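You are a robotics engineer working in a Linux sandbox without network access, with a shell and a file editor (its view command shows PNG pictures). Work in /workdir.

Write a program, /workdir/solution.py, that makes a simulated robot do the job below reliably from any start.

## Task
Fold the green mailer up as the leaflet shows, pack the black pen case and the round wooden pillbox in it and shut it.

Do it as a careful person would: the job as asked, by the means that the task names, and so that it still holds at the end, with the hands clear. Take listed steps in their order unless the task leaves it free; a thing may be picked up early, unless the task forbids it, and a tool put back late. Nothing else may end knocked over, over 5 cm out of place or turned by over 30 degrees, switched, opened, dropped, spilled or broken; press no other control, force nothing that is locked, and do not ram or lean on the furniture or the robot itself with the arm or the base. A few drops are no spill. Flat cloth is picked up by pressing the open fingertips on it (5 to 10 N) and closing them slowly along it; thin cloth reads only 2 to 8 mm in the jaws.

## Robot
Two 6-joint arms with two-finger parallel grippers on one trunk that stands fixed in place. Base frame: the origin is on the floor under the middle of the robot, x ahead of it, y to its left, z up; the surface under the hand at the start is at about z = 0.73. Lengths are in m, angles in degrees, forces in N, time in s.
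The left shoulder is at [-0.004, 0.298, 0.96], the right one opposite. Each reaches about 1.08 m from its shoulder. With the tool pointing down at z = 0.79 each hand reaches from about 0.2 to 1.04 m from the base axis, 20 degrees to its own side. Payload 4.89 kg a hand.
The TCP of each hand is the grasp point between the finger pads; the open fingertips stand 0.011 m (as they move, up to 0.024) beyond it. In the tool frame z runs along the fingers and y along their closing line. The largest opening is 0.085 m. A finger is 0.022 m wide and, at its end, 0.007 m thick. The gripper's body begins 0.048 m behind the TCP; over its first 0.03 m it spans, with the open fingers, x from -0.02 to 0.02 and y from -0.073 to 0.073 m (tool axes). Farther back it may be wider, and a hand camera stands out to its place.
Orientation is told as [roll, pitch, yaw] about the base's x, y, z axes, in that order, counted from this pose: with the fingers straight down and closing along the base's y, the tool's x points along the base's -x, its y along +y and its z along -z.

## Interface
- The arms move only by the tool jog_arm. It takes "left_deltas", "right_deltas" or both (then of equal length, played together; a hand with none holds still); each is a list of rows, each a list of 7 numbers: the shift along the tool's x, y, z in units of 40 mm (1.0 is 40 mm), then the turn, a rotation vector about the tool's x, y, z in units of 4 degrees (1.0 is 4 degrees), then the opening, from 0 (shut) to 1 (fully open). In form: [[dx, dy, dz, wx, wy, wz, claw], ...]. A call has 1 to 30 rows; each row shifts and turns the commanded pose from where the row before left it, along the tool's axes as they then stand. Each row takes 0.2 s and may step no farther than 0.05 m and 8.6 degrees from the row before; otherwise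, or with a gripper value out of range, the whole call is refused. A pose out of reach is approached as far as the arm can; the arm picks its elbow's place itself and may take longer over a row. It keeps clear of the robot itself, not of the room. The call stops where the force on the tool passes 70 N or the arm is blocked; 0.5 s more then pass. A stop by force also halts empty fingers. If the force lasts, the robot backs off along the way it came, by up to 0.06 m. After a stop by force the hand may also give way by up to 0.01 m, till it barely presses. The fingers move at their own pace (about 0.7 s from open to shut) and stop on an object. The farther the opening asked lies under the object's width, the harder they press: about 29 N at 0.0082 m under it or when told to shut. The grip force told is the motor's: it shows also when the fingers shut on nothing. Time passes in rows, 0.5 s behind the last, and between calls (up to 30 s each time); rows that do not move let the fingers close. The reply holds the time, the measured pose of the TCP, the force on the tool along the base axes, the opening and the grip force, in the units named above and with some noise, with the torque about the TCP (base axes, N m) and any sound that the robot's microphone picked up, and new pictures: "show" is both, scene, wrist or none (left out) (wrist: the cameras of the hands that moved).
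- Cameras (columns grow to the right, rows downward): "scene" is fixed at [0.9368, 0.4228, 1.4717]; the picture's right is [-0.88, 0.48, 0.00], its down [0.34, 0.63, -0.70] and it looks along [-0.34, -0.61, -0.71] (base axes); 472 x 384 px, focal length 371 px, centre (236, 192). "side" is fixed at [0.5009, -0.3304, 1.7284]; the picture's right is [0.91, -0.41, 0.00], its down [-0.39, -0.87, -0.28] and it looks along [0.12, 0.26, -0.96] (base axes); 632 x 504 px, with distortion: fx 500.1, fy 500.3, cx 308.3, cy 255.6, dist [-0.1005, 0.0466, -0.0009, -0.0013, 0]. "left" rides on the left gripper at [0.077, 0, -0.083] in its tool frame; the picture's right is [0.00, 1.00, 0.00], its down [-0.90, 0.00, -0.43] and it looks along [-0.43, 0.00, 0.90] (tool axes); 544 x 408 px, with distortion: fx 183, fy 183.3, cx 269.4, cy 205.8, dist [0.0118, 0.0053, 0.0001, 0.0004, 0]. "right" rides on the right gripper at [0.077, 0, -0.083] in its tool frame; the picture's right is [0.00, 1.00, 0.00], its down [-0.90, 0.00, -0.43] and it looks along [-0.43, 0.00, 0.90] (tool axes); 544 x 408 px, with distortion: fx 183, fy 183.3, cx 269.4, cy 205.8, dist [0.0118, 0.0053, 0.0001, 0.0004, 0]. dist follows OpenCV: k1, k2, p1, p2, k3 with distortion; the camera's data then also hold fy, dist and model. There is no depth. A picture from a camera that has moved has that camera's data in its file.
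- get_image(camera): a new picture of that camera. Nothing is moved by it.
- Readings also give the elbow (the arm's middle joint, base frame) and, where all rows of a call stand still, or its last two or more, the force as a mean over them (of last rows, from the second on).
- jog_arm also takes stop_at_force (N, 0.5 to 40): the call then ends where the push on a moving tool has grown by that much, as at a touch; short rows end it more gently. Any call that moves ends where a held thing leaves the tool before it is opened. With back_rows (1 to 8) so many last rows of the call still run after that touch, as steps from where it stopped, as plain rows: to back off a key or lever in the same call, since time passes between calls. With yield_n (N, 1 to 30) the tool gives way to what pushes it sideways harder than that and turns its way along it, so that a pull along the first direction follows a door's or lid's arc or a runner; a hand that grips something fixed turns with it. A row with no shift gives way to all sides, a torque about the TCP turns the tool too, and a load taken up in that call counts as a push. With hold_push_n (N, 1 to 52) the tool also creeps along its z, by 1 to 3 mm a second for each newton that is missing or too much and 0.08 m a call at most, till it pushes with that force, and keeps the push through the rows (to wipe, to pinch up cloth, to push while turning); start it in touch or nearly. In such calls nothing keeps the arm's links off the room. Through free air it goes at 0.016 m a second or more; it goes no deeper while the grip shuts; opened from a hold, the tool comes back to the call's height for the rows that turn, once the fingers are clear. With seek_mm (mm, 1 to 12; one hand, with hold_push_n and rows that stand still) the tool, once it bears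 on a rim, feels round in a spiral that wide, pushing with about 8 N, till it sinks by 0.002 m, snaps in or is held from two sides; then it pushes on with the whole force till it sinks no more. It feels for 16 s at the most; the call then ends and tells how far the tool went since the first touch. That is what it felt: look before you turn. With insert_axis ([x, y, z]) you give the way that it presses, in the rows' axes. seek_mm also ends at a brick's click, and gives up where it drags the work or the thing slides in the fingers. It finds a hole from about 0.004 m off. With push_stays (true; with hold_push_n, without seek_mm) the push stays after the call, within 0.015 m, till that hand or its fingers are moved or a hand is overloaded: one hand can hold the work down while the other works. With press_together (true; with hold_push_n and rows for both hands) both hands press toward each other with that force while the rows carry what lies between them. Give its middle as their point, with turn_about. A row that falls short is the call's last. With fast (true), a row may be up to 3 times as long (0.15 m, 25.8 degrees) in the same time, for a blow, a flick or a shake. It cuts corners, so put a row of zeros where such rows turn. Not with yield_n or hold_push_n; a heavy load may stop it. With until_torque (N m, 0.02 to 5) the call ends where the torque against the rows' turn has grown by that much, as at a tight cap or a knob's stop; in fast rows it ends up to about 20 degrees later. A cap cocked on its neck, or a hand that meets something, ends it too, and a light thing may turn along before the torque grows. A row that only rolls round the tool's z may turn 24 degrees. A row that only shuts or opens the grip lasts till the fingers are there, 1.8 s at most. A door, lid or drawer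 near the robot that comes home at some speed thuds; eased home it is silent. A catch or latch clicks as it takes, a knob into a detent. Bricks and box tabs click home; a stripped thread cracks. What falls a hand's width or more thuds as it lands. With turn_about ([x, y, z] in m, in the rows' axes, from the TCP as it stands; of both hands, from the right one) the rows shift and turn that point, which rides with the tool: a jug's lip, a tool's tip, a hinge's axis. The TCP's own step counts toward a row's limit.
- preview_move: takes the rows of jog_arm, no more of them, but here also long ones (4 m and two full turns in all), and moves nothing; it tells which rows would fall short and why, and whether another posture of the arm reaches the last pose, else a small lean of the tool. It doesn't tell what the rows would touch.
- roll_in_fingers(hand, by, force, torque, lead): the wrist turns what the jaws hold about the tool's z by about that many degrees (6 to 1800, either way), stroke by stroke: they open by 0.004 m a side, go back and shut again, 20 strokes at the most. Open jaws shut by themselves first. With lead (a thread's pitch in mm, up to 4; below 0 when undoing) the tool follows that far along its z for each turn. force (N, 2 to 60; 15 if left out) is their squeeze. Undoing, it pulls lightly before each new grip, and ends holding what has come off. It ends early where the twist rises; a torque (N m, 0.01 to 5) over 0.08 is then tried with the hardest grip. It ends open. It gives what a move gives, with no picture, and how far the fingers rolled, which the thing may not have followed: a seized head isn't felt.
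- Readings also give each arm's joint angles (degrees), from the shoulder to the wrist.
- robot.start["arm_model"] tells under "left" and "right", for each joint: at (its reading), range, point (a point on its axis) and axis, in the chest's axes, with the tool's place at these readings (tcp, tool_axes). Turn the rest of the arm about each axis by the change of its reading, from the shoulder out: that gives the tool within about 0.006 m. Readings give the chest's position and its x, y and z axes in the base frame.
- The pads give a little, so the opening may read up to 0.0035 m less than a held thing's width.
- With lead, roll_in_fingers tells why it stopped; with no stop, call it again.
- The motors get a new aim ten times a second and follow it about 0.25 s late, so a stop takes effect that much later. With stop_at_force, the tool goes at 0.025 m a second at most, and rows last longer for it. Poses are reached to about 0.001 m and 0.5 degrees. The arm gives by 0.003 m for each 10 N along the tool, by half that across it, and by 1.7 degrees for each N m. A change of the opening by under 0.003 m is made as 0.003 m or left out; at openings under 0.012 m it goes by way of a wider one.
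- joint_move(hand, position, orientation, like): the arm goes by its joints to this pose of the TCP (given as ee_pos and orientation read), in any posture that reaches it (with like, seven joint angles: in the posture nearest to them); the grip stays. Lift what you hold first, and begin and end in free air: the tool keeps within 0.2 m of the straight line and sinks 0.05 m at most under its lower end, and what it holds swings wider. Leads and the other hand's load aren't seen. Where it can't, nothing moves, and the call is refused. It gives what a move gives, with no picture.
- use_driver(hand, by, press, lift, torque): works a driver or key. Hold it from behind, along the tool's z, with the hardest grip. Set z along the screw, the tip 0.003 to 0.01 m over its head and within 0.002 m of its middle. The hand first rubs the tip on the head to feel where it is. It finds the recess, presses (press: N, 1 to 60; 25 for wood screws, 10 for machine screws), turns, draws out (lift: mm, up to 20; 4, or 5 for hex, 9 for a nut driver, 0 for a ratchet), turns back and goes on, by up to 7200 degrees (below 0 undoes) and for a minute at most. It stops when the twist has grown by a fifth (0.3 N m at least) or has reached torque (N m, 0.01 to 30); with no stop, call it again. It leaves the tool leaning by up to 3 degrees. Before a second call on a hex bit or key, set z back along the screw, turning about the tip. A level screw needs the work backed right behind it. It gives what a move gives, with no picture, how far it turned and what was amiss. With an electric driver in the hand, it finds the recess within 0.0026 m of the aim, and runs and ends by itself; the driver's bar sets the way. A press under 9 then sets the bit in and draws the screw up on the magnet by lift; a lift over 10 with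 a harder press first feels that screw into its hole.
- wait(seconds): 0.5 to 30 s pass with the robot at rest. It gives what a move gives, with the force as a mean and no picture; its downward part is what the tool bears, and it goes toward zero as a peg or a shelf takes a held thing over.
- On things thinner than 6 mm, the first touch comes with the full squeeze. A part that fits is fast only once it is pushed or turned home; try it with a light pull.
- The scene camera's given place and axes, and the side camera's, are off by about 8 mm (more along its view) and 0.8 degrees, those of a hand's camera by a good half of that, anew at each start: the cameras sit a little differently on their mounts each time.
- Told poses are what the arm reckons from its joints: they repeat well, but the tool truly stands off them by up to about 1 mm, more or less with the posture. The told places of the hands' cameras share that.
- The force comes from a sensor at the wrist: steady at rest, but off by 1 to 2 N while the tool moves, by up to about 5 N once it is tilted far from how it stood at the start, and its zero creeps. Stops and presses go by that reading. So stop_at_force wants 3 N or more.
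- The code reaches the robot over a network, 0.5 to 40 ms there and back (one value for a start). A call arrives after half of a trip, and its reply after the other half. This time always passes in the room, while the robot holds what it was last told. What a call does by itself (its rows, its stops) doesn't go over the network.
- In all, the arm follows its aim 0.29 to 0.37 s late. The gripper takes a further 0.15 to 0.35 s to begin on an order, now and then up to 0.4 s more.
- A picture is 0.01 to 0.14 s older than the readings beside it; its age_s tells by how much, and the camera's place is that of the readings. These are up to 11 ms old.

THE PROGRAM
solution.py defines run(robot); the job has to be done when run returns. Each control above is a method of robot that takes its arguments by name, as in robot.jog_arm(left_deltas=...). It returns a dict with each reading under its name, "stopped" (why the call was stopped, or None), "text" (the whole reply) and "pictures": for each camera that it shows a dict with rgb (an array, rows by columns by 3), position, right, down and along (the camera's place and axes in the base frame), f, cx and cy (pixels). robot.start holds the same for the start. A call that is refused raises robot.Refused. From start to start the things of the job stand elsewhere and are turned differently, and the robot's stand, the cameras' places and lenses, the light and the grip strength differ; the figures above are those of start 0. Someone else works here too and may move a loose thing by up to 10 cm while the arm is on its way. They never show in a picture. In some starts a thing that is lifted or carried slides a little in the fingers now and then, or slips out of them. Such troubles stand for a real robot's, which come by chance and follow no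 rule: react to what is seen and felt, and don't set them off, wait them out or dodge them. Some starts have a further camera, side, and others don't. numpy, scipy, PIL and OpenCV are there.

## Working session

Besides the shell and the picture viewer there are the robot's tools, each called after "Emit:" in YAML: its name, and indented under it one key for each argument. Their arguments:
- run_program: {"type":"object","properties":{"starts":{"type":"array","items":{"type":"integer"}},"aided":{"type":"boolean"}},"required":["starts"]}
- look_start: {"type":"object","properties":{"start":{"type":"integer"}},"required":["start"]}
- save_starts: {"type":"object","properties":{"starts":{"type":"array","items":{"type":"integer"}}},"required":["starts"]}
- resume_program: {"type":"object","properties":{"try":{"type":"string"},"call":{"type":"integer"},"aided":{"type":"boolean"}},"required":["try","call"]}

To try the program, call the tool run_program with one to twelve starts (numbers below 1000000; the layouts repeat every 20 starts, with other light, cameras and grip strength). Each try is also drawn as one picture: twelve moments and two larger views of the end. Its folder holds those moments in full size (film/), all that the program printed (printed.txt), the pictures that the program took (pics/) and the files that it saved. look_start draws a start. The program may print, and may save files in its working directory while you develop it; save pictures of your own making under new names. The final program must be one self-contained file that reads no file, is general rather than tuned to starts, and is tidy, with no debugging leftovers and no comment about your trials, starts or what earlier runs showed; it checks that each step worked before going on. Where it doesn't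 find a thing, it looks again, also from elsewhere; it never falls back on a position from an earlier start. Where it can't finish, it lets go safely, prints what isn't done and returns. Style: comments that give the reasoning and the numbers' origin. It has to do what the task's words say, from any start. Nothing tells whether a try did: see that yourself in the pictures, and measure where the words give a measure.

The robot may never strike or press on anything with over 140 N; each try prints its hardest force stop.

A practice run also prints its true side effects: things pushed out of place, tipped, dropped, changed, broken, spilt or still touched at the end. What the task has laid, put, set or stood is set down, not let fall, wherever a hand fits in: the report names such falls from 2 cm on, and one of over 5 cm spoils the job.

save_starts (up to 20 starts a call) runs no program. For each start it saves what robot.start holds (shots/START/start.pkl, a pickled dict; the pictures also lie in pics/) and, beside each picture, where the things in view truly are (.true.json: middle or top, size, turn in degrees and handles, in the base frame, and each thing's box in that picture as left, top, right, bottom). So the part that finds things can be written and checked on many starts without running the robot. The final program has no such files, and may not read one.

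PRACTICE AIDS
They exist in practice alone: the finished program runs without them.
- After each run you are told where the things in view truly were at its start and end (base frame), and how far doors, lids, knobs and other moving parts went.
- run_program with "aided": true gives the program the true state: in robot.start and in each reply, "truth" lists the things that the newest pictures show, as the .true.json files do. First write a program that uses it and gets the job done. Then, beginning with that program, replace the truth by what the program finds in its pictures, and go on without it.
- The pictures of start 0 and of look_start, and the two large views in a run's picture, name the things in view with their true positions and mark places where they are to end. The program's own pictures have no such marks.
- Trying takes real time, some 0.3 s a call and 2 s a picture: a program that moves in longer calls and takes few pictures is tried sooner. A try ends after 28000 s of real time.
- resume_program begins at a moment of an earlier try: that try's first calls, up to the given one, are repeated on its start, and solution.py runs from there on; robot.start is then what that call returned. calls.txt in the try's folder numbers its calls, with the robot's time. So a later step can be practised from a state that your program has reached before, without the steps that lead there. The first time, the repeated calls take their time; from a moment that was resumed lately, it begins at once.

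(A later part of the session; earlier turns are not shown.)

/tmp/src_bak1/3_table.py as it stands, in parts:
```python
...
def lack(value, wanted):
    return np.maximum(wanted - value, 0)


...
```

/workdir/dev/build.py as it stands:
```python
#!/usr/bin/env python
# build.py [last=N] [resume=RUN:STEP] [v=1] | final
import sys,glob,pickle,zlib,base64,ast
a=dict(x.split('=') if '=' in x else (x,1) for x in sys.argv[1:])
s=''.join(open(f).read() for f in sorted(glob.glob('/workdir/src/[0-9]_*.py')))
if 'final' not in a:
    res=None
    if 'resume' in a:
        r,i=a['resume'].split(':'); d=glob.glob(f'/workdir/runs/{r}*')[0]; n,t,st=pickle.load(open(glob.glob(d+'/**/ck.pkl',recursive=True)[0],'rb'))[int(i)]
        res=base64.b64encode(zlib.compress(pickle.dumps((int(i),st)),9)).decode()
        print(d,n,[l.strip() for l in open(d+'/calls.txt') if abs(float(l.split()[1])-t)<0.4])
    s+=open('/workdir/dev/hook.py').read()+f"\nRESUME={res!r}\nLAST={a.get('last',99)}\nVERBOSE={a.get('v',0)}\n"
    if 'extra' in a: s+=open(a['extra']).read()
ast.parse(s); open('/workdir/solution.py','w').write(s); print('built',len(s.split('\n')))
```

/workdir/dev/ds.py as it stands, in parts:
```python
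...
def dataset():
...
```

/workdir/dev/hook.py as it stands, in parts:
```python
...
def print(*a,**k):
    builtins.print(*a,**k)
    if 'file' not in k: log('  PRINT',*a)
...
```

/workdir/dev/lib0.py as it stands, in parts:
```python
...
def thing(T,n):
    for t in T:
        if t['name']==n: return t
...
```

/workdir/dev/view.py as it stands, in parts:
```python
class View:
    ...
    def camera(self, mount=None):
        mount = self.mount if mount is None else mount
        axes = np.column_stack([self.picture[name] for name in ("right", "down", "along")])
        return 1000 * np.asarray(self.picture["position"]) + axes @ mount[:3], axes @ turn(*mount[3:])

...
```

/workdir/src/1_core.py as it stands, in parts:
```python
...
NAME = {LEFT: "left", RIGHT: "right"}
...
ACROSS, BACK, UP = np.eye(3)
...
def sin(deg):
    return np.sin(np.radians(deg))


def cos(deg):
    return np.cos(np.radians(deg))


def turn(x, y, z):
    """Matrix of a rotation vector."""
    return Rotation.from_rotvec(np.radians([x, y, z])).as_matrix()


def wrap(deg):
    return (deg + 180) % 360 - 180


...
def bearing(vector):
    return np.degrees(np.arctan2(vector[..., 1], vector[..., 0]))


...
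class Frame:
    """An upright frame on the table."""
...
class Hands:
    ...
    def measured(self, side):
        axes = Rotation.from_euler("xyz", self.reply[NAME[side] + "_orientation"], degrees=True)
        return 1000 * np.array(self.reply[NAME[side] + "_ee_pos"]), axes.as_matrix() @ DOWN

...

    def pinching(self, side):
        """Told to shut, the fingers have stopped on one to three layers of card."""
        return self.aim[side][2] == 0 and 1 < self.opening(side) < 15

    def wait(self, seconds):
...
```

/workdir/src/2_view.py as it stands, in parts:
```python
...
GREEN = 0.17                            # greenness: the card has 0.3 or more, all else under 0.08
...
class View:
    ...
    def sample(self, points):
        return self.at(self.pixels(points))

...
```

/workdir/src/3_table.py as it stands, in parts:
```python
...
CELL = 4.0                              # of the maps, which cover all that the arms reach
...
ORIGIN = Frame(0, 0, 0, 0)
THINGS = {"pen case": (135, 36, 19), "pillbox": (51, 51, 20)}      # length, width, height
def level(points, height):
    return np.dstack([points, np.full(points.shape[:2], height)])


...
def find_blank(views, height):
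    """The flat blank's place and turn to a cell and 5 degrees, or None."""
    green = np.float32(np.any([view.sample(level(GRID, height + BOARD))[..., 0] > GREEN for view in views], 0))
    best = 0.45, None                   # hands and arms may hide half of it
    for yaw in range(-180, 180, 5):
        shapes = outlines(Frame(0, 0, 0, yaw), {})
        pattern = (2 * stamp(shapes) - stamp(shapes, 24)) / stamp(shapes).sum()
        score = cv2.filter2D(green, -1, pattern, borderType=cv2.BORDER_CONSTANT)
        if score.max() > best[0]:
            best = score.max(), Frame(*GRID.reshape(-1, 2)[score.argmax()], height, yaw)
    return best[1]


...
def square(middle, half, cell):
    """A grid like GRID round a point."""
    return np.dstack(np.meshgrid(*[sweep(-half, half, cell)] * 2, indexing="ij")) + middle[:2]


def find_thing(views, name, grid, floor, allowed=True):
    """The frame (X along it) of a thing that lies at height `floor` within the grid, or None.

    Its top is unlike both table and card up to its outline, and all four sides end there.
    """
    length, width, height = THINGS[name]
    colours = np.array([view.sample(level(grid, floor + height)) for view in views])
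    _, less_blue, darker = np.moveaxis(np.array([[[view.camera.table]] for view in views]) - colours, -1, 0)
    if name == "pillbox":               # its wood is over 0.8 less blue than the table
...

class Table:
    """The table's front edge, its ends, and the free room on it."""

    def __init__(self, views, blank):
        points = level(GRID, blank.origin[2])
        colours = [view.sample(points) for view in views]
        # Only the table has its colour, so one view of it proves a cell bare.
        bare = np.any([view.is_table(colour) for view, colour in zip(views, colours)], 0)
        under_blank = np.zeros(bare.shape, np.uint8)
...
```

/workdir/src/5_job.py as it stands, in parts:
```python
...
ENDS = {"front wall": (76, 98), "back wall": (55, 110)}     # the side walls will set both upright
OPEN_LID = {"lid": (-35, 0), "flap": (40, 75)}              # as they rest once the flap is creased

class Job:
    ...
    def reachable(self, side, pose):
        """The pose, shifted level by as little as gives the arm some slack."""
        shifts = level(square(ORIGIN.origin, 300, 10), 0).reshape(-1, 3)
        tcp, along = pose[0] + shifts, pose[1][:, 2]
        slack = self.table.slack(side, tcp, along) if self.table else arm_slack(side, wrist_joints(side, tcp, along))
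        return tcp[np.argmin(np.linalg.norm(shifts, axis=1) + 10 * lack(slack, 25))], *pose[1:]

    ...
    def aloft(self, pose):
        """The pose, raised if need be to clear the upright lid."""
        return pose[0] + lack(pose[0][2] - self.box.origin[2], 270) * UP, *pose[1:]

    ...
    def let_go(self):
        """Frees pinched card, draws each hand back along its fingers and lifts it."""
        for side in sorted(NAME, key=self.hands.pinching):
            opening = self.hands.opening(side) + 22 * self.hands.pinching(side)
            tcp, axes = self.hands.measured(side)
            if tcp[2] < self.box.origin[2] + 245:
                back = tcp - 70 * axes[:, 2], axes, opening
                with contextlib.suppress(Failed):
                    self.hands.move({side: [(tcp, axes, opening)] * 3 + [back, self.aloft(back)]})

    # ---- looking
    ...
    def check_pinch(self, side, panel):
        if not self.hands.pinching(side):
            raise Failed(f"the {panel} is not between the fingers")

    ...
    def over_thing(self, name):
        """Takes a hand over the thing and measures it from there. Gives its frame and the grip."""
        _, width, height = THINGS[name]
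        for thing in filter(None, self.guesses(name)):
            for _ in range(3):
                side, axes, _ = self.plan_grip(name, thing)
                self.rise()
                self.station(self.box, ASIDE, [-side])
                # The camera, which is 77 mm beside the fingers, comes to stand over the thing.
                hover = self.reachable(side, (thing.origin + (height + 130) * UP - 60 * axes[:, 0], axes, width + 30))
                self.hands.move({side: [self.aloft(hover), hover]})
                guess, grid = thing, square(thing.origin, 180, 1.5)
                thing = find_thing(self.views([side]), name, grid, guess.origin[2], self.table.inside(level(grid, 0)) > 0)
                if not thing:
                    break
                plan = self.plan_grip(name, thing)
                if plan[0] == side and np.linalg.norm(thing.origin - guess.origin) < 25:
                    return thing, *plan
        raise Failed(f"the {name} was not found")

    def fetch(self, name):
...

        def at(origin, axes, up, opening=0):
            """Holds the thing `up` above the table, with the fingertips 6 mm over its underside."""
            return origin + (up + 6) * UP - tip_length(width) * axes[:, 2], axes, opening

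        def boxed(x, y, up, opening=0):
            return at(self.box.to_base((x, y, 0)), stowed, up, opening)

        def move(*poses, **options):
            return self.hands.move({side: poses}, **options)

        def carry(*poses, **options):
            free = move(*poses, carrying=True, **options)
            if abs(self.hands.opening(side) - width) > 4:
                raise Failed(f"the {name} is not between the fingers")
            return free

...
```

View /workdir/m0.png

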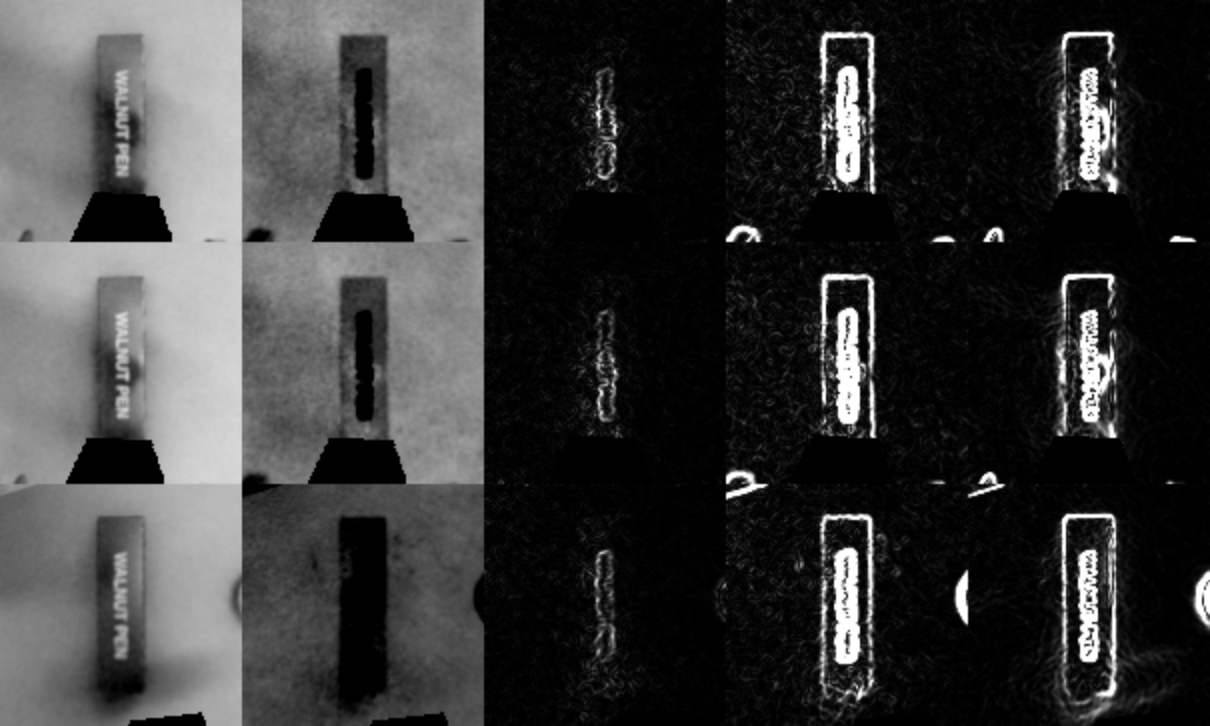

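```bash
cd /workdir; python - <<'E'
p='src/3_table.py'; s=open(p).read()
a=s.index('def find_thing('); b=s.index('class Table:')
s=s[:a]+'''def likeness(views, colours, name):
    """From 0 to 1, how much each cell's colour is like the thing's. Deep shade passes for the case."""
    _, less_blue, darker = np.moveaxis(np.array([[[view.camera.table]] for view in views]) - colours, -1, 0)
    if name == "pillbox":               # its wood is 0.7 to 1.1 less blue than the table
        like = np.interp(less_blue, [0.5, 0.7], [0, 1])
    else:                               # 1.1 darker than the table, or 0.2 less blue where it glares
        like = np.interp(np.maximum(darker, 0) + 8 * less_blue, [0.7, 1.1], [0, 1])
    # Hands differ from view to view, so the view that is least like the thing counts.
    return np.nan_to_num(np.fmin.reduce(like * ~(colours[..., 0] > GREEN)))


def edge_field(colours, cell):
    """Sharp edges as complex numbers of size up to 1; shadows are too soft to count.

    The angle is twice that of the edge's normal, so it does not matter which side is lighter.
    """
    dx, dy = np.gradient(colours / (np.sqrt(cell) * np.array([0.035, 0.028, 0.065])), axis=(1, 2))
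    steps = (dx + 1j * dy) ** 2
    seen = np.isfinite(steps).all(-1)
    steps[~seen] = 0
    return (steps.sum(-1) / np.maximum(abs(steps).sum(-1), 1)).sum(0) / np.maximum(seen.sum(0), 1)


def find_thing(views, name, grid, floor, allowed=True):
    """The frame (X along it) of a thing that lies at height `floor` within the grid, or None.

    Its top has the right colour, and an edge on each of its four sides.
    """
    def mean_under(weights, image):
        return cv2.filter2D(np.float32(image), -1, np.float32(weights))

    length, width, height = THINGS[name]
    cell = grid[1, 0, 0] - grid[0, 0, 0]
    colours = np.array([view.sample(level(grid, floor + height)) for view in views])
    like, edges = likeness(views, colours, name), edge_field(colours, cell)
    offsets = square(ORIGIN.origin, cell * round((length / 2 + 8) / cell), cell)
    best = 0.42, None
    for yaw in [0] if name == "pillbox" else np.arange(0, 180, cell):
        u, v = np.moveaxis(offsets @ turn(0, 0, yaw)[:2, :2], -1, 0)
        ends, flanks = abs(u) - length / 2, abs(v) - width / 2
        outside, normal = np.maximum(ends, flanks), yaw + 90 * (flanks >= ends)
        if name == "pillbox":
            outside, normal = np.hypot(u, v) - width / 2, bearing(offsets)
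        quarters = np.where(ends > flanks, u > 0, 2 + (v > 0))
        sides = []
        for quarter in range(4):
            line = (quarters == quarter) * lack(abs(outside), 1.2 * cell)
            line /= line.sum()
            sides.append(mean_under(line * cos(2 * normal), edges.real) + mean_under(line * sin(2 * normal), edges.imag))
        score = (np.min(sides, 0) + np.mean(sides, 0)) / 2 * mean_under((outside < -2) / np.sum(outside < -2), like) * allowed
        if score.max() > best[0]:
            best = score.max(), Frame(*grid.reshape(-1, 2)[score.argmax()], floor, yaw)
    find_thing.score = best[0]; find_thing.like = like
    return best[1]


'''+s[b:]
open(p,'w').write(s)
E
cat > dev/t9.py <<'E'
exec(open('/workdir/dev/ds.py').read())
src=open('/workdir/src/3_table.py').read(); src=src[src.index('def find_thing'):src.index('class Table')]
exec(src.replace('best = 0.','best = 0.0*0.').replace('        if score.max() > best[0]:','        ALL.append(score)\n        if score.max() > best[0]:'))
out={}
for tag,kind,name,views,grid,floor,allowed,T in dataset():
    if tag=='046_start120' and kind=='box' or sys.argv[1:] and not any(a in tag for a in sys.argv[1:]): continue
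    ALL=[]; F=find_thing(views,name,grid,floor,allowed); S=np.max(ALL,0); r=np.linalg.norm(grid-T[:2],axis=-1)
    out.setdefault((name,kind),[]).append(f'{tag[-3:]}:{(S*(r<25)).max():.2f}/{(S*(r>45)).max():.2f} e{np.linalg.norm(F.origin[:2]-T[:2]):.0f},{abs(wrap(2*(F.yaw-T[2])))/2*(name!="pillbox"):.0f}')
for k,v in out.items(): print(k,' '.join(v))
E
time python dev/t9.py
```

```text
('pen case', 'survey') rt0:0.70/0.33 e4,1 t21:0.68/0.31 e4,0 100:0.71/0.33 e6,3 101:0.63/0.28 e3,0 102:0.68/0.29 e2,1 103:0.52/0.21 e6,1 104:0.65/0.32 e5,1 105:0.62/0.27 e4,2 106:0.49/0.27 e6,1 107:0.71/0.32 e5,1 108:0.62/0.28 e1,2 109:0.73/0.30 e5,0 118:0.53/0.36 e4,2 120:0.70/0.28 e4,1 117:0.48/0.24 e6,1 119:0.56/0.34 e3,0 122:0.65/0.29 e4,1 124:0.67/0.36 e2,1 121:0.69/0.34 e3,0 125:0.61/0.28 e4,2 126:0.51/0.27 e5,1 127:0.79/0.30 e5,1 128:0.72/0.25 e3,2
('pillbox', 'survey') rt0:0.80/0.26 e5,0 t21:0.73/0.25 e4,0 100:0.77/0.24 e5,0 101:0.72/0.33 e4,0 102:0.82/0.29 e4,0 103:0.82/0.31 e6,0 104:0.77/0.29 e5,0 105:0.72/0.23 e2,0 106:0.78/0.25 e3,0 107:0.79/0.27 e2,0 108:0.75/0.26 e5,0 109:0.77/0.29 e4,0 118:0.74/0.35 e6,0 120:0.77/0.26 e5,0 117:0.69/0.27 e4,0 119:0.79/0.39 e4,0 122:0.80/0.29 e4,0 124:0.73/0.29 e4,0 121:0.78/0.29 e5,0 125:0.66/0.26 e4,0 126:0.78/0.22 e3,0 127:0.85/0.24 e7,0 128:0.86/0.33 e5,0
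('pen case', 'near') 120:0.84/0.08 e0,0 120:0.86/0.08 e0,0 117:0.79/0.12 e2,0 119:0.83/0.15 e0,0 122:0.89/0.15 e2,0 124:0.84/0.07 e2,1 121:0.86/0.24 e2,2 121:0.73/0.21 e2,0 121:0.72/0.22 e2,0 125:0.65/0.28 e2,0 125:0.74/0.25 e2,1 125:0.06/0.08 e52,82 125:0.72/0.16 e2,0 126:0.81/0.11 e2,0 127:0.26/0.14 e2,0 127:0.32/0.16 e2,2 127:0.27/0.16 e2,0 127:0.23/0.16 e2,0 127:0.26/0.15 e2,0 128:0.46/0.19 e0,2 121:0.87/0.24 e0,0
('pen case', 'box') 120:0.84/0.03 e1,0 120:0.76/0.03 e2,0 117:0.89/0.03 e2,0 117:0.79/0.08 e2,0 119:0.87/0.07 e2,0 119:0.73/0.06 e3,0 122:0.86/0.04 e3,0 122:0.77/0.03 e2,0 124:0.91/0.05 e0,0 124:0.78/0.09 e1,0 126:0.87/0.04 e2,0 126:0.78/0.03 e2,0 128:0.88/0.02 e1,0 128:0.72/0.03 e3,2
('pillbox', 'near') 120:0.82/0.00 e2,0 117:0.82/0.00 e0,0 119:0.83/0.00 e0,0 122:0.84/0.00 e2,0 124:0.88/0.00 e2,0 126:0.83/0.00 e2,0 128:0.83/0.00 e0,0
('pillbox', 'box') 120:0.73/0.01 e1,0 117:0.72/0.00 e2,0 119:0.78/0.01 e1,0 122:0.76/0.01 e3,0 124:0.78/0.01 e1,0 126:0.72/0.00 e2,0 128:0.74/0.01 e2,0
('pen case', 'far') 125:0.06/0.35 e615,2 125:0.67/0.30 e3,2 127:0.80/0.28 e5,1 127:0.78/0.27 e5,1 127:0.79/0.27 e5,1
real	3m8.044s
user	3m5.324s
sys	0m3.080s
```

```bash
cd /workdir; python - <<'E'
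def sub(p,*pairs):
    s=open(p).read()
    for a,b in pairs:
        assert s.count(a)==1,(a,s.count(a)); s=s.replace(a,b)
    open(p,'w').write(s)
sub('src/3_table.py',("    best = 0.42, None\n","    # The things score 0.46 to 0.9; anything else up to 0.39 on the coarse map and 0.28 from close by.\n    best = 0.42 if cell == CELL else 0.32, None\n"))
sub('src/1_core.py',('''    def pinching(self, side):
        """Told to shut, the fingers have stopped on one to three layers of card."""
        return self.aim[side][2] == 0 and 1 < self.opening(side) < 15
''','''    def gripping(self, side):
        """The fingers have stopped short of the opening asked."""
        return self.opening(side) > self.aim[side][2] + 1.2
'''))
sub('src/5_job.py',
('''        """Frees pinched card, draws each hand back along its fingers and lifts it."""
        for side in sorted(NAME, key=self.hands.pinching):
            opening = self.hands.opening(side) + 22 * self.hands.pinching(side)
            tcp, axes = self.hands.measured(side)
            if tcp[2] < self.box.origin[2] + 245:
                back = tcp - 70 * axes[:, 2], axes, opening
                with contextlib.suppress(Failed):
                    self.hands.move({side: [(tcp, axes, opening)] * 3 + [back, self.aloft(back)]})
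''','''        """Sets down what is carried, frees pinched card, and draws each hand back and up."""
        hands = self.hands
        for side in sorted(NAME, key=hands.gripping):
            with contextlib.suppress(Failed):
                if hands.gripping(side) and hands.opening(side) > 15:       # thicker than any card
                    tcp, *rest = hands.aim[side]
                    hands.move({side: [((*tcp[:2], self.box.origin[2] + 15), *rest)]}, carrying=True, stop_at_force=4)
                tcp, axes = hands.measured(side)
                opening = min(85, hands.opening(side) + 22 * hands.gripping(side))
                if tcp[2] < self.box.origin[2] + 245:
                    back = tcp - 70 * axes[:, 2], axes, opening
                    hands.move({side: [(tcp, axes, opening)] * 3 + [back, self.aloft(back)]})
'''),
("        if not self.hands.pinching(side):\n","        if not self.hands.gripping(side) or self.hands.opening(side) > 15:\n"),
('''                # The camera, which is 77 mm beside the fingers, comes to stand over the thing.
                hover = self.reachable(side, (thing.origin + (height + 130) * UP - 60 * axes[:, 0], axes, width + 30))
''','''                # From here the thing shows midway between the fingers and the picture's upper edge.
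                hover = self.reachable(side, (thing.origin + height * UP - axes @ (65, 0, 150), axes, width + 30))
'''),
('''        def at(origin, axes, up, opening=0):
''','''        def at(origin, axes, up, opening=width - SQUEEZE):
'''),
("def boxed(x, y, up, opening=0):","def boxed(x, y, up, opening=width - SQUEEZE):"),
("            if abs(self.hands.opening(side) - width) > 4:\n","            if abs(self.hands.opening(side) - width) > SQUEEZE / 2:\n"),
("OPEN_LID = {","SQUEEZE = 5.0                           # at 3 N a mm this holds well; the case cracks at 30 N\nOPEN_LID = {"))
E
grep -n "pinching" src/*.py dev/hook.py; grep -h -o 'o=[0-9.,]*' runs/049*/log.txt | tr ',=' '\n\n' | grep -v o | sort -n | uniq -c | awk '$2<16' | tr '\n' ';' | tr -s ' '; dev/build.py v=1
```

```text
 1054 0.0; 36 2.7; 93 2.8; 63 2.9; 26 3.1; 63 3.2; 45 3.3; 4 3.6; 2 9.1; 4 9.2; 1 9.3; 1 10.5; 2 13.5; 1 13.6; 7 13.9; 10 14.0; 4 14.1; 10 14.4; 2 14.5; 1 15.9;built 1624
```

Emit:
run_program:
  starts: [123,127,129,130,131,132]
  aided: true

```text
start 123: the program ran to its end; ended at 620 s after 322 calls; force stops 0; side effects: none; picture: runs/052_start123/film.png
truly, at the start (base frame, m): green mailer middle [0.682, 0.003, 0.731], turned -78.0 degrees; black pen case middle [0.892, -0.365, 0.739], turned 115.0 degrees; green mailer inside top [0.686, 0.004, 0.733], turned -78.0 degrees; round wooden pillbox middle [0.627, -0.365, 0.74], turned 109.0 degrees; green mailer left front ear middle [0.573, 0.098, 0.731], turned to -0.0 degrees (shut 90.0, open 0.0); green mailer left outer wall middle [0.657, 0.126, 0.731], turned to -0.0 degrees (shut 90.0, open 0.0); green mailer left wall top middle [0.649, 0.161, 0.731], turned to 0.0 degrees (shut 90.0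, open 0.0); green mailer left inner wall middle [0.642, 0.196, 0.731], turned to 0.0 degrees (shut 90.0, open 0.0); green mailer front wall middle [0.595, -0.015, 0.731], turned to 0.0 degrees (shut 90.0, open 0.0); green mailer left back ear middle [0.745, 0.133, 0.731], turned to 0.0 degrees (shut 90.0, open 0.0); green mailer back wall middle [0.77, 0.021, 0.731], turned to -0.0 degrees (shut 90.0, open 0.0); green mailer right front ear middle [0.62, -0.128, 0.731], turned to -0.0 degrees (shut 90.0, open 0.0); knurled brass nut middle [0.69, 0.345, 0.745], turned -90.0 degrees; green mailer right outer wall middle [0.708, -0.12, 0.731], turned to -0.0 degrees (shut 90.0, open 0.0); green mailer left lid wing middle [0.834, 0.143, 0.731], turned to 0.0 degrees (shut 90.0, open 0.0); steel bush middle [0.745, 0.345, 0.744], turned -90.0 degrees
truly, at the end (base frame, m): green mailer middle [0.64, 0.002, 0.731], turned -90.0 degrees; black pen case middle [0.676, 0.002, 0.742], turned 90.0 degrees; green mailer inside top [0.644, 0.002, 0.733], turned -90.0 degrees; round wooden pillbox middle [0.623, 0.003, 0.743], turned 140.0 degrees; green mailer left wall top middle [0.64, 0.092, 0.796], turned to 92.8 degrees (shut 90.0, open 0.0); green mailer right wall top middle [0.64, -0.088, 0.796], turned to 93.1 degrees (shut 90.0, open 0.0); green mailer right back ear middle [0.671, -0.088, 0.762], turned to 89.5 degrees (shut 90.0, open 0.0); green mailer left back ear middle [0.67, 0.092, 0.762], turned to 89.5 degrees (shut 90.0, open 0.0); green mailer left lid wing middle [0.641, 0.084, 0.77], turned to 89.1 degrees (shut 90.0, open 0.0); green mailer right lid wing middle [0.641, -0.08, 0.77], turned to 89.1 degrees (shut 90.0, open 0.0); green mailer left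 outer wall middle [0.64, 0.096, 0.764], turned to 89.6 degrees (shut 90.0, open 0.0); green mailer right outer wall middle [0.64, -0.091, 0.764], turned to 89.6 degrees (shut 90.0, open 0.0); green mailer left inner wall middle [0.64, 0.088, 0.764], turned to 86.6 degrees (shut 90.0, open 0.0); green mailer right inner wall middle [0.64, -0.084, 0.764], turned to 86.2 degrees (shut 90.0, open 0.0); green mailer left front ear middle [0.608, 0.092, 0.763], turned to 89.7 degrees (shut 90.0, open 0.0); green mailer right front ear middle [0.608, -0.088, 0.763], turned to 89.5 degrees (shut 90.0, open 0.0)
truly, parts that move: green mailer left front ear turns from 90 (shut) to 0 (open) degrees: -0 at the start, -14.8 to 167.1 on the way, 89.7 at the end; green mailer left outer wall turns from 90 (shut) to 0 (open) degrees: -0 at the start, -0.3 to 90.6 on the way, 89.6 at the end; green mailer left wall top turns from 90 (shut) to 0 (open) degrees: 0 at the start, -0.2 to 94.2 on the way, 92.8 at the end; green mailer left inner wall turns from 90 (shut) to 0 (open) degrees: 0 at the start, 0 to 123.7 on the way, 86.6 at the end; green mailer front wall turns from 90 (shut) to 0 (open) degrees: 0 at the start, 0 to 143.5 on the way, 89.2 at the end; green mailer left back ear turns from 90 (shut) to 0 (open) degrees: 0 at the start, -19.4 to 160.4 on the way, 89.5 at the end; green mailer back wall turns from 90 (shut) to 0 (open) degrees: -0 at the start, -0 to 144.7 on the way, 91.1 at the end; green mailer right front ear turns from 90 (shut) to 0 (open) degrees: -0 at the start, -14.8 to 165.1 on the way, 89.5 at the end
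The mailer is folded, packed and shut.

start 127: the program ran to its end; ended at 641 s after 351 calls; force stops 0; side effects: none; picture: runs/052_start127/film.png
truly, at the start (base frame, m): green mailer middle [0.674, -0.064, 0.731], turned -65.0 degrees; black pen case middle [0.768, -0.421, 0.739], turned 27.0 degrees; green mailer inside top [0.678, -0.062, 0.733], turned -65.0 degrees; round wooden pillbox middle [0.585, -0.366, 0.74], turned 27.0 degrees; green mailer left inner wall middle [0.591, 0.115, 0.731], turned to 0.0 degrees (shut 90.0, open 0.0); green mailer left wall top middle [0.606, 0.083, 0.731], turned to 0.0 degrees (shut 90.0, open 0.0); green mailer left outer wall middle [0.621, 0.05, 0.731], turned to -0.0 degrees (shut 90.0, open 0.0); green mailer left front ear middle [0.546, 0.004, 0.731], turned to -0.0 degrees (shut 90.0, open 0.0); green mailer left back ear middle [0.705, 0.077, 0.731], turned to 0.0 degrees (shut 90.0, open 0.0); green mailer front wall middle [0.594, -0.101, 0.731], turned to 0.0 degrees (shut 90.0, open 0.0); green mailer left lid wing middle [0.79, 0.106, 0.731], turned to 0.0 degrees (shut 90.0, open 0.0); green mailer back wall middle [0.755, -0.027, 0.731], turned to -0.0 degrees (shut 90.0, open 0.0); knurled brass nut middle [0.64, 0.395, 0.745], turned -90.0 degrees; green mailer lid middle [0.834, 0.01, 0.731], turned to -0.0 degrees (shut 90.0, open 0.0); green mailer right front ear middle [0.643, -0.205, 0.731], turned to -0.0 degrees (shut 90.0, open 0.0); steel bush middle [0.695, 0.395, 0.744], turned -90.0 degrees
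truly, at the end (base frame, m): green mailer middle [0.626, -0.003, 0.731], turned -61.0 degrees; black pen case middle [0.658, 0.014, 0.742], turned 119.0 degrees; green mailer inside top [0.629, -0.001, 0.733], turned -61.0 degrees; round wooden pillbox middle [0.611, -0.009, 0.743], turned 56.0 degrees; green mailer right wall top middle [0.67, -0.081, 0.796], turned to 93.4 degrees (shut 90.0, open 0.0); green mailer left wall top middle [0.581, 0.076, 0.797], turned to 89.3 degrees (shut 90.0, open 0.0); green mailer right back ear middle [0.697, -0.066, 0.762], turned to 89.5 degrees (shut 90.0, open 0.0); green mailer left back ear middle [0.608, 0.091, 0.762], turned to 89.5 degrees (shut 90.0, open 0.0); green mailer right lid wing middle [0.667, -0.074, 0.77], turned to 89.1 degrees (shut 90.0, open 0.0); green mailer left lid wing middle [0.586, 0.07, 0.77], turned to 89.1 degrees (shut 90.0, open 0.0); green mailer right outer wall middle [0.672, -0.084, 0.764], turned to 89.6 degrees (shut 90.0, open 0.0); green mailer left outer wall middle [0.58, 0.079, 0.764], turned to 89.6 degrees (shut 90.0, open 0.0); green mailer right inner wall middle [0.668, -0.078, 0.764], turned to 86.0 degrees (shut 90.0, open 0.0); green mailer left inner wall middle [0.583, 0.073, 0.765], turned to 90.1 degrees (shut 90.0, open 0.0); green mailer right front ear middle [0.642, -0.097, 0.763], turned to 89.5 degrees (shut 90.0, open 0.0); green mailer left front ear middle [0.554, 0.06, 0.763], turned to 89.5 degrees (shut 90.0, open 0.0)
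truly, parts that move: green mailer left inner wall turns from 90 (shut) to 0 (open) degrees: 0 at the start, 0 to 123.3 on the way, 90.1 at the end; green mailer left wall top turns from 90 (shut) to 0 (open) degrees: 0 at the start, -0.2 to 89.8 on the way, 89.3 at the end; green mailer left outer wall turns from 90 (shut) to 0 (open) degrees: -0 at the start, -0.8 to 90.5 on the way, 89.6 at the end; green mailer left front ear turns from 90 (shut) to 0 (open) degrees: -0 at the start, -23.1 to 167 on the way, 89.5 at the end; green mailer left back ear turns from 90 (shut) to 0 (open) degrees: 0 at the start, -17.9 to 161.1 on the way, 89.5 at the end; green mailer front wall turns from 90 (shut) to 0 (open) degrees: 0 at the start, 0 to 146.4 on the way, 89.2 at the end; green mailer left lid wing turns from 90 (shut) to 0 (open) degrees: 0 at the start, 0 to 160 on the way, 89.1 at the end; green mailer back wall turns from 90 (shut) to 0 (open) degrees: -0 at the start, -0 to 144.1 on the way, 91.1 at the end
The mailer is folded, packed and shut.

start 129: the program ran to its end; ended at 660 s after 354 calls; force stops 0; side effects: none; picture: runs/052_start129/film.png
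truly, at the start (base frame, m): green mailer middle [0.7, -0.048, 0.731], turned -90.0 degrees; black pen case middle [0.842, -0.389, 0.739], turned -108.0 degrees; green mailer inside top [0.704, -0.048, 0.733], turned -90.0 degrees; round wooden pillbox middle [0.737, -0.339, 0.74], turned -105.0 degrees; green mailer left front ear middle [0.613, 0.067, 0.731], turned to -0.0 degrees (shut 90.0, open 0.0); green mailer front wall middle [0.612, -0.048, 0.731], turned to 0.0 degrees (shut 90.0, open 0.0); green mailer left outer wall middle [0.701, 0.078, 0.731], turned to -0.0 degrees (shut 90.0, open 0.0); green mailer left wall top middle [0.701, 0.114, 0.731], turned to 0.0 degrees (shut 90.0, open 0.0); green mailer left inner wall middle [0.701, 0.149, 0.731], turned to 0.0 degrees (shut 90.0, open 0.0); green mailer right inner wall middle [0.7, -0.245, 0.731], turned to 0.0 degrees (shut 90.0, open 0.0); green mailer right wall top middle [0.7, -0.21, 0.731], turned to 0.0 degrees (shut 90.0, open 0.0); green mailer right outer wall middle [0.7, -0.174, 0.731], turned to -0.0 degrees (shut 90.0, open 0.0); green mailer left back ear middle [0.788, 0.067, 0.731], turned to 0.0 degrees (shut 90.0, open 0.0); green mailer right front ear middle [0.612, -0.163, 0.731], turned to -0.0 degrees (shut 90.0, open 0.0); green mailer right back ear middle [0.788, -0.163, 0.731], turned to 0.0 degrees (shut 90.0, open 0.0); green mailer back wall middle [0.79, -0.048, 0.731], turned to -0.0 degrees (shut 90.0, open 0.0)
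truly, at the end (base frame, m): green mailer middle [0.676, -0.004, 0.731], turned -74.0 degrees; black pen case middle [0.711, 0.008, 0.742], turned -74.0 degrees; green mailer inside top [0.68, -0.003, 0.733], turned -74.0 degrees; round wooden pillbox middle [0.661, -0.008, 0.743], turned -73.0 degrees; green mailer right wall top middle [0.701, -0.091, 0.796], turned to 93.1 degrees (shut 90.0, open 0.0); green mailer left wall top middle [0.651, 0.082, 0.797], turned to 88.7 degrees (shut 90.0, open 0.0); green mailer right back ear middle [0.731, -0.082, 0.762], turned to 89.5 degrees (shut 90.0, open 0.0); green mailer left back ear middle [0.681, 0.091, 0.762], turned to 89.5 degrees (shut 90.0, open 0.0); green mailer right lid wing middle [0.7, -0.083, 0.77], turned to 89.1 degrees (shut 90.0, open 0.0); green mailer right outer wall middle [0.702, -0.094, 0.764], turned to 89.6 degrees (shut 90.0, open 0.0); green mailer left lid wing middle [0.654, 0.075, 0.77], turned to 89.2 degrees (shut 90.0, open 0.0); green mailer left outer wall middle [0.65, 0.086, 0.764], turned to 89.6 degrees (shut 90.0, open 0.0); green mailer right inner wall middle [0.7, -0.087, 0.764], turned to 86.3 degrees (shut 90.0, open 0.0); green mailer left inner wall middle [0.652, 0.079, 0.765], turned to 90.7 degrees (shut 90.0, open 0.0); green mailer right front ear middle [0.671, -0.1, 0.763], turned to 89.5 degrees (shut 90.0, open 0.0); green mailer left front ear middle [0.621, 0.073, 0.763], turned to 89.5 degrees (shut 90.0, open 0.0)
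truly, parts that move: green mailer left front ear turns from 90 (shut) to 0 (open) degrees: -0 at the start, -19 to 167.4 on the way, 89.5 at the end; green mailer front wall turns from 90 (shut) to 0 (open) degrees: 0 at the start, 0 to 144.8 on the way, 89.2 at the end; green mailer left outer wall turns from 90 (shut) to 0 (open) degrees: -0 at the start, -0.3 to 90.7 on the way, 89.6 at the end; green mailer left wall top turns from 90 (shut) to 0 (open) degrees: 0 at the start, -0.2 to 89.2 on the way, 88.7 at the end; green mailer left inner wall turns from 90 (shut) to 0 (open) degrees: 0 at the start, 0 to 122.9 on the way, 90.7 at the end; green mailer right inner wall turns from 90 (shut) to 0 (open) degrees: 0 at the start, 0 to 118.4 on the way, 86.3 at the end; green mailer right wall top turns from 90 (shut) to 0 (open) degrees: 0 at the start, 0 to 98.9 on the way, 93.1 at the end; green mailer right outer wall turns from 90 (shut) to 0 (open) degrees: -0 at the start, -0 to 90.4 on the way, 89.6 at the end
The mailer is folded, packed and shut.

start 130: the program ran to its end; ended at 643 s after 335 calls; force stops 0; side effects: none; picture: runs/052_start130/film.png
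truly, at the start (base frame, m): green mailer middle [0.726, -0.144, 0.731], turned 59.0 degrees; black pen case middle [0.769, -0.45, 0.739], turned -36.0 degrees; green mailer inside top [0.723, -0.142, 0.733], turned 59.0 degrees; round wooden pillbox middle [0.594, -0.505, 0.74], turned -62.0 degrees; green mailer lid middle [0.575, -0.053, 0.731], turned to -0.0 degrees (shut 90.0, open 0.0); green mailer tuck flap middle [0.504, -0.009, 0.731], turned to -0.0 degrees (shut 90.0, open 0.0); green mailer right lid wing middle [0.63, 0.038, 0.731], turned to 0.0 degrees (shut 90.0, open 0.0); green mailer back wall middle [0.65, -0.098, 0.731], turned to -0.0 degrees (shut 90.0, open 0.0); green mailer left lid wing middle [0.52, -0.143, 0.731], turned to 0.0 degrees (shut 90.0, open 0.0); green mailer right back ear middle [0.711, 0.0, 0.731], turned to 0.0 degrees (shut 90.0, open 0.0); green mailer left back ear middle [0.592, -0.197, 0.731], turned to 0.0 degrees (shut 90.0, open 0.0); green mailer right outer wall middle [0.791, -0.036, 0.731], turned to -0.0 degrees (shut 90.0, open 0.0); green mailer left outer wall middle [0.661, -0.252, 0.731], turned to -0.0 degrees (shut 90.0, open 0.0); green mailer right wall top middle [0.81, -0.005, 0.731], turned to 0.0 degrees (shut 90.0, open 0.0); green mailer left wall top middle [0.643, -0.282, 0.731], turned to 0.0 degrees (shut 90.0, open 0.0); green mailer right inner wall middle [0.828, 0.025, 0.731], turned to 0.0 degrees (shut 90.0, open 0.0)
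truly, at the end (base frame, m): green mailer middle [0.543, -0.149, 0.731], turned -88.0 degrees; black pen case middle [0.579, -0.148, 0.742], turned -88.0 degrees; green mailer inside top [0.547, -0.149, 0.733], turned -88.0 degrees; round wooden pillbox middle [0.526, -0.149, 0.743], turned -31.0 degrees; green mailer right wall top middle [0.546, -0.239, 0.796], turned to 93.5 degrees (shut 90.0, open 0.0); green mailer left wall top middle [0.54, -0.059, 0.797], turned to 89.2 degrees (shut 90.0, open 0.0); green mailer right back ear middle [0.577, -0.238, 0.762], turned to 89.5 degrees (shut 90.0, open 0.0); green mailer left back ear middle [0.571, -0.058, 0.762], turned to 89.5 degrees (shut 90.0, open 0.0); green mailer right lid wing middle [0.547, -0.231, 0.77], turned to 89.1 degrees (shut 90.0, open 0.0); green mailer left lid wing middle [0.541, -0.066, 0.77], turned to 89.1 degrees (shut 90.0, open 0.0); green mailer right outer wall middle [0.546, -0.242, 0.764], turned to 89.6 degrees (shut 90.0, open 0.0); green mailer left outer wall middle [0.54, -0.055, 0.764], turned to 89.6 degrees (shut 90.0, open 0.0); green mailer right inner wall middle [0.546, -0.235, 0.764], turned to 85.8 degrees (shut 90.0, open 0.0); green mailer left inner wall middle [0.54, -0.063, 0.765], turned to 90.1 degrees (shut 90.0, open 0.0); green mailer right front ear middle [0.514, -0.24, 0.763], turned to 89.5 degrees (shut 90.0, open 0.0); green mailer left front ear middle [0.508, -0.06, 0.763], turned to 89.5 degrees (shut 90.0, open 0.0)
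truly, parts that move: green mailer lid turns from 90 (shut) to 0 (open) degrees: -0 at the start, -38.7 to 91.3 on the way, 91.2 at the end; green mailer tuck flap turns from 90 (shut) to 0 (open) degrees: -0 at the start, -0 to 116.1 on the way, 88.4 at the end; green mailer right lid wing turns from 90 (shut) to 0 (open) degrees: 0 at the start, 0 to 159.4 on the way, 89.1 at the end; green mailer back wall turns from 90 (shut) to 0 (open) degrees: -0 at the start, -0 to 144.8 on the way, 91.2 at the end; green mailer left lid wing turns from 90 (shut) to 0 (open) degrees: 0 at the start, 0 to 158.9 on the way, 89.1 at the end; green mailer right back ear turns from 90 (shut) to 0 (open) degrees: 0 at the start, -19.6 to 154.8 on the way, 89.5 at the end; green mailer left back ear turns from 90 (shut) to 0 (open) degrees: 0 at the start, -19.6 to 160.7 on the way, 89.5 at the end; green mailer right outer wall turns from 90 (shut) to 0 (open) degrees: -0 at the start, -0.2 to 90.4 on the way, 89.6 at the end
The mailer is folded, packed and shut.

start 131: the program ran to its end; ended at 611 s after 322 calls; force stops 0; side effects: none; picture: runs/052_start131/film.png
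truly, at the start (base frame, m): green mailer middle [0.597, -0.074, 0.731], turned -65.0 degrees; black pen case middle [0.828, -0.278, 0.739], turned 99.0 degrees; green mailer inside top [0.601, -0.073, 0.733], turned -65.0 degrees; round wooden pillbox middle [0.58, -0.359, 0.74], turned 144.0 degrees; green mailer left outer wall middle [0.544, 0.04, 0.731], turned to -0.0 degrees (shut 90.0, open 0.0); green mailer left wall top middle [0.528, 0.072, 0.731], turned to 0.0 degrees (shut 90.0, open 0.0); green mailer left inner wall middle [0.513, 0.104, 0.731], turned to 0.0 degrees (shut 90.0, open 0.0); green mailer left back ear middle [0.628, 0.067, 0.731], turned to 0.0 degrees (shut 90.0, open 0.0); green mailer left front ear middle [0.469, -0.007, 0.731], turned to -0.0 degrees (shut 90.0, open 0.0); green mailer back wall middle [0.678, -0.036, 0.731], turned to -0.0 degrees (shut 90.0, open 0.0); green mailer left lid wing middle [0.712, 0.097, 0.731], turned to 0.0 degrees (shut 90.0, open 0.0); green mailer right front ear middle [0.567, -0.216, 0.731], turned to -0.0 degrees (shut 90.0, open 0.0); green mailer front wall middle [0.517, -0.112, 0.731], turned to 0.0 degrees (shut 90.0, open 0.0); green mailer lid middle [0.757, 0.001, 0.731], turned to -0.0 degrees (shut 90.0, open 0.0); knurled brass nut middle [0.59, 0.295, 0.745], turned -90.0 degrees; steel bush middle [0.645, 0.295, 0.744], turned -90.0 degrees
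truly, at the end (base frame, m): green mailer middle [0.544, -0.061, 0.731], turned -89.0 degrees; black pen case middle [0.58, -0.061, 0.742], turned 91.0 degrees; green mailer inside top [0.548, -0.061, 0.733], turned -89.0 degrees; round wooden pillbox middle [0.528, -0.061, 0.743], turned 175.0 degrees; green mailer right wall top middle [0.546, -0.152, 0.796], turned to 93.5 degrees (shut 90.0, open 0.0); green mailer left wall top middle [0.542, 0.029, 0.797], turned to 88.5 degrees (shut 90.0, open 0.0); green mailer right back ear middle [0.577, -0.151, 0.762], turned to 89.5 degrees (shut 90.0, open 0.0); green mailer left back ear middle [0.573, 0.029, 0.762], turned to 89.5 degrees (shut 90.0, open 0.0); green mailer right lid wing middle [0.547, -0.144, 0.77], turned to 89.1 degrees (shut 90.0, open 0.0); green mailer left lid wing middle [0.543, 0.021, 0.77], turned to 89.1 degrees (shut 90.0, open 0.0); green mailer right outer wall middle [0.546, -0.155, 0.764], turned to 89.6 degrees (shut 90.0, open 0.0); green mailer left outer wall middle [0.542, 0.032, 0.764], turned to 89.6 degrees (shut 90.0, open 0.0); green mailer right inner wall middle [0.546, -0.148, 0.764], turned to 85.9 degrees (shut 90.0, open 0.0); green mailer left inner wall middle [0.542, 0.025, 0.765], turned to 90.9 degrees (shut 90.0, open 0.0); green mailer left front ear middle [0.51, 0.028, 0.763], turned to 89.5 degrees (shut 90.0, open 0.0); green mailer right front ear middle [0.514, -0.152, 0.763], turned to 89.5 degrees (shut 90.0, open 0.0)
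truly, parts that move: green mailer left outer wall turns from 90 (shut) to 0 (open) degrees: -0 at the start, -0.6 to 90.5 on the way, 89.6 at the end; green mailer left wall top turns from 90 (shut) to 0 (open) degrees: 0 at the start, -0.2 to 89 on the way, 88.5 at the end; green mailer left inner wall turns from 90 (shut) to 0 (open) degrees: 0 at the start, 0 to 123.1 on the way, 90.9 at the end; green mailer left back ear turns from 90 (shut) to 0 (open) degrees: 0 at the start, -21.6 to 162.7 on the way, 89.5 at the end; green mailer left front ear turns from 90 (shut) to 0 (open) degrees: -0 at the start, -20.9 to 166.1 on the way, 89.5 at the end; green mailer back wall turns from 90 (shut) to 0 (open) degrees: -0 at the start, -0 to 145.5 on the way, 91.2 at the end; green mailer left lid wing turns from 90 (shut) to 0 (open) degrees: 0 at the start, 0 to 157.5 on the way, 89.1 at the end; green mailer right front ear turns from 90 (shut) to 0 (open) degrees: -0 at the start, -20.9 to 166.8 on the way, 89.5 at the end
The mailer is folded, packed and shut.

start 132: the program ran to its end; ended at 642 s after 358 calls; force stops 0; side effects: none; picture: runs/052_start132/film.png
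truly, at the start (base frame, m): green mailer middle [0.686, 0.01, 0.731], turned -73.0 degrees; black pen case middle [0.626, -0.338, 0.739], turned 101.0 degrees; green mailer inside top [0.69, 0.011, 0.733], turned -73.0 degrees; round wooden pillbox middle [0.77, -0.306, 0.74], turned 10.0 degrees; green mailer left front ear middle [0.568, 0.093, 0.731], turned to -0.0 degrees (shut 90.0, open 0.0); green mailer left outer wall middle [0.648, 0.13, 0.731], turned to -0.0 degrees (shut 90.0, open 0.0); green mailer left wall top middle [0.637, 0.164, 0.731], turned to 0.0 degrees (shut 90.0, open 0.0); green mailer front wall middle [0.601, -0.017, 0.731], turned to 0.0 degrees (shut 90.0, open 0.0); green mailer left inner wall middle [0.627, 0.198, 0.731], turned to 0.0 degrees (shut 90.0, open 0.0); green mailer left back ear middle [0.735, 0.146, 0.731], turned to 0.0 degrees (shut 90.0, open 0.0); green mailer back wall middle [0.771, 0.037, 0.731], turned to -0.0 degrees (shut 90.0, open 0.0); green mailer right front ear middle [0.637, -0.126, 0.731], turned to -0.0 degrees (shut 90.0, open 0.0); green mailer left lid wing middle [0.823, 0.164, 0.731], turned to 0.0 degrees (shut 90.0, open 0.0); green mailer right outer wall middle [0.724, -0.11, 0.731], turned to -0.0 degrees (shut 90.0, open 0.0); green mailer lid middle [0.854, 0.063, 0.731], turned to -0.0 degrees (shut 90.0, open 0.0); green mailer right back ear middle [0.804, -0.074, 0.731], turned to 0.0 degrees (shut 90.0, open 0.0)
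truly, at the end (base frame, m): green mailer middle [0.655, 0.009, 0.731], turned -87.0 degrees; black pen case middle [0.691, 0.012, 0.742], turned 93.0 degrees; round wooden pillbox middle [0.639, 0.01, 0.743], turned 57.0 degrees; green mailer right wall top middle [0.66, -0.081, 0.796], turned to 93.1 degrees (shut 90.0, open 0.0); green mailer left wall top middle [0.65, 0.099, 0.797], turned to 88.9 degrees (shut 90.0, open 0.0); green mailer right lid wing middle [0.661, -0.073, 0.77], turned to 89.4 degrees (shut 90.0, open 0.0); green mailer right outer wall middle [0.66, -0.084, 0.764], turned to 89.6 degrees (shut 90.0, open 0.0); green mailer left lid wing middle [0.652, 0.092, 0.77], turned to 89.1 degrees (shut 90.0, open 0.0); green mailer left outer wall middle [0.65, 0.103, 0.764], turned to 89.6 degrees (shut 90.0, open 0.0); green mailer right inner wall middle [0.66, -0.077, 0.764], turned to 86.3 degrees (shut 90.0, open 0.0); green mailer left inner wall middle [0.65, 0.096, 0.765], turned to 90.5 degrees (shut 90.0, open 0.0); green mailer lid middle [0.655, 0.009, 0.794], turned to 91.2 degrees (shut 90.0, open 0.0); green mailer back wall middle [0.711, 0.012, 0.764], turned to 91.2 degrees (shut 90.0, open 0.0); knurled brass nut middle [0.69, 0.395, 0.745], turned -90.0 degrees; steel bush middle [0.745, 0.395, 0.744], turned -90.0 degrees; black spacer middle [0.8, 0.395, 0.747], turned -90.0 degrees
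truly, parts that move: green mailer left front ear turns from 90 (shut) to 0 (open) degrees: -0 at the start, -21.1 to 167 on the way, 89.5 at the end; green mailer left outer wall turns from 90 (shut) to 0 (open) degrees: -0 at the start, -1.3 to 90.5 on the way, 89.6 at the end; green mailer left wall top turns from 90 (shut) to 0 (open) degrees: 0 at the start, -0.3 to 89.3 on the way, 88.9 at the end; green mailer front wall turns from 90 (shut) to 0 (open) degrees: 0 at the start, 0 to 145.6 on the way, 89.2 at the end; green mailer left inner wall turns from 90 (shut) to 0 (open) degrees: 0 at the start, 0 to 122.7 on the way, 90.5 at the end; green mailer left back ear turns from 90 (shut) to 0 (open) degrees: 0 at the start, -21.8 to 160.2 on the way, 89.5 at the end; green mailer back wall turns from 90 (shut) to 0 (open) degrees: -0 at the start, -0 to 145.6 on the way, 91.2 at the end; green mailer right front ear turns from 90 (shut) to 0 (open) degrees: -0 at the start, -21.1 to 164.6 on the way, 89.5 at the end
Trying again: the pillbox is not between the fingers.
The mailer is folded, packed and shut.
```

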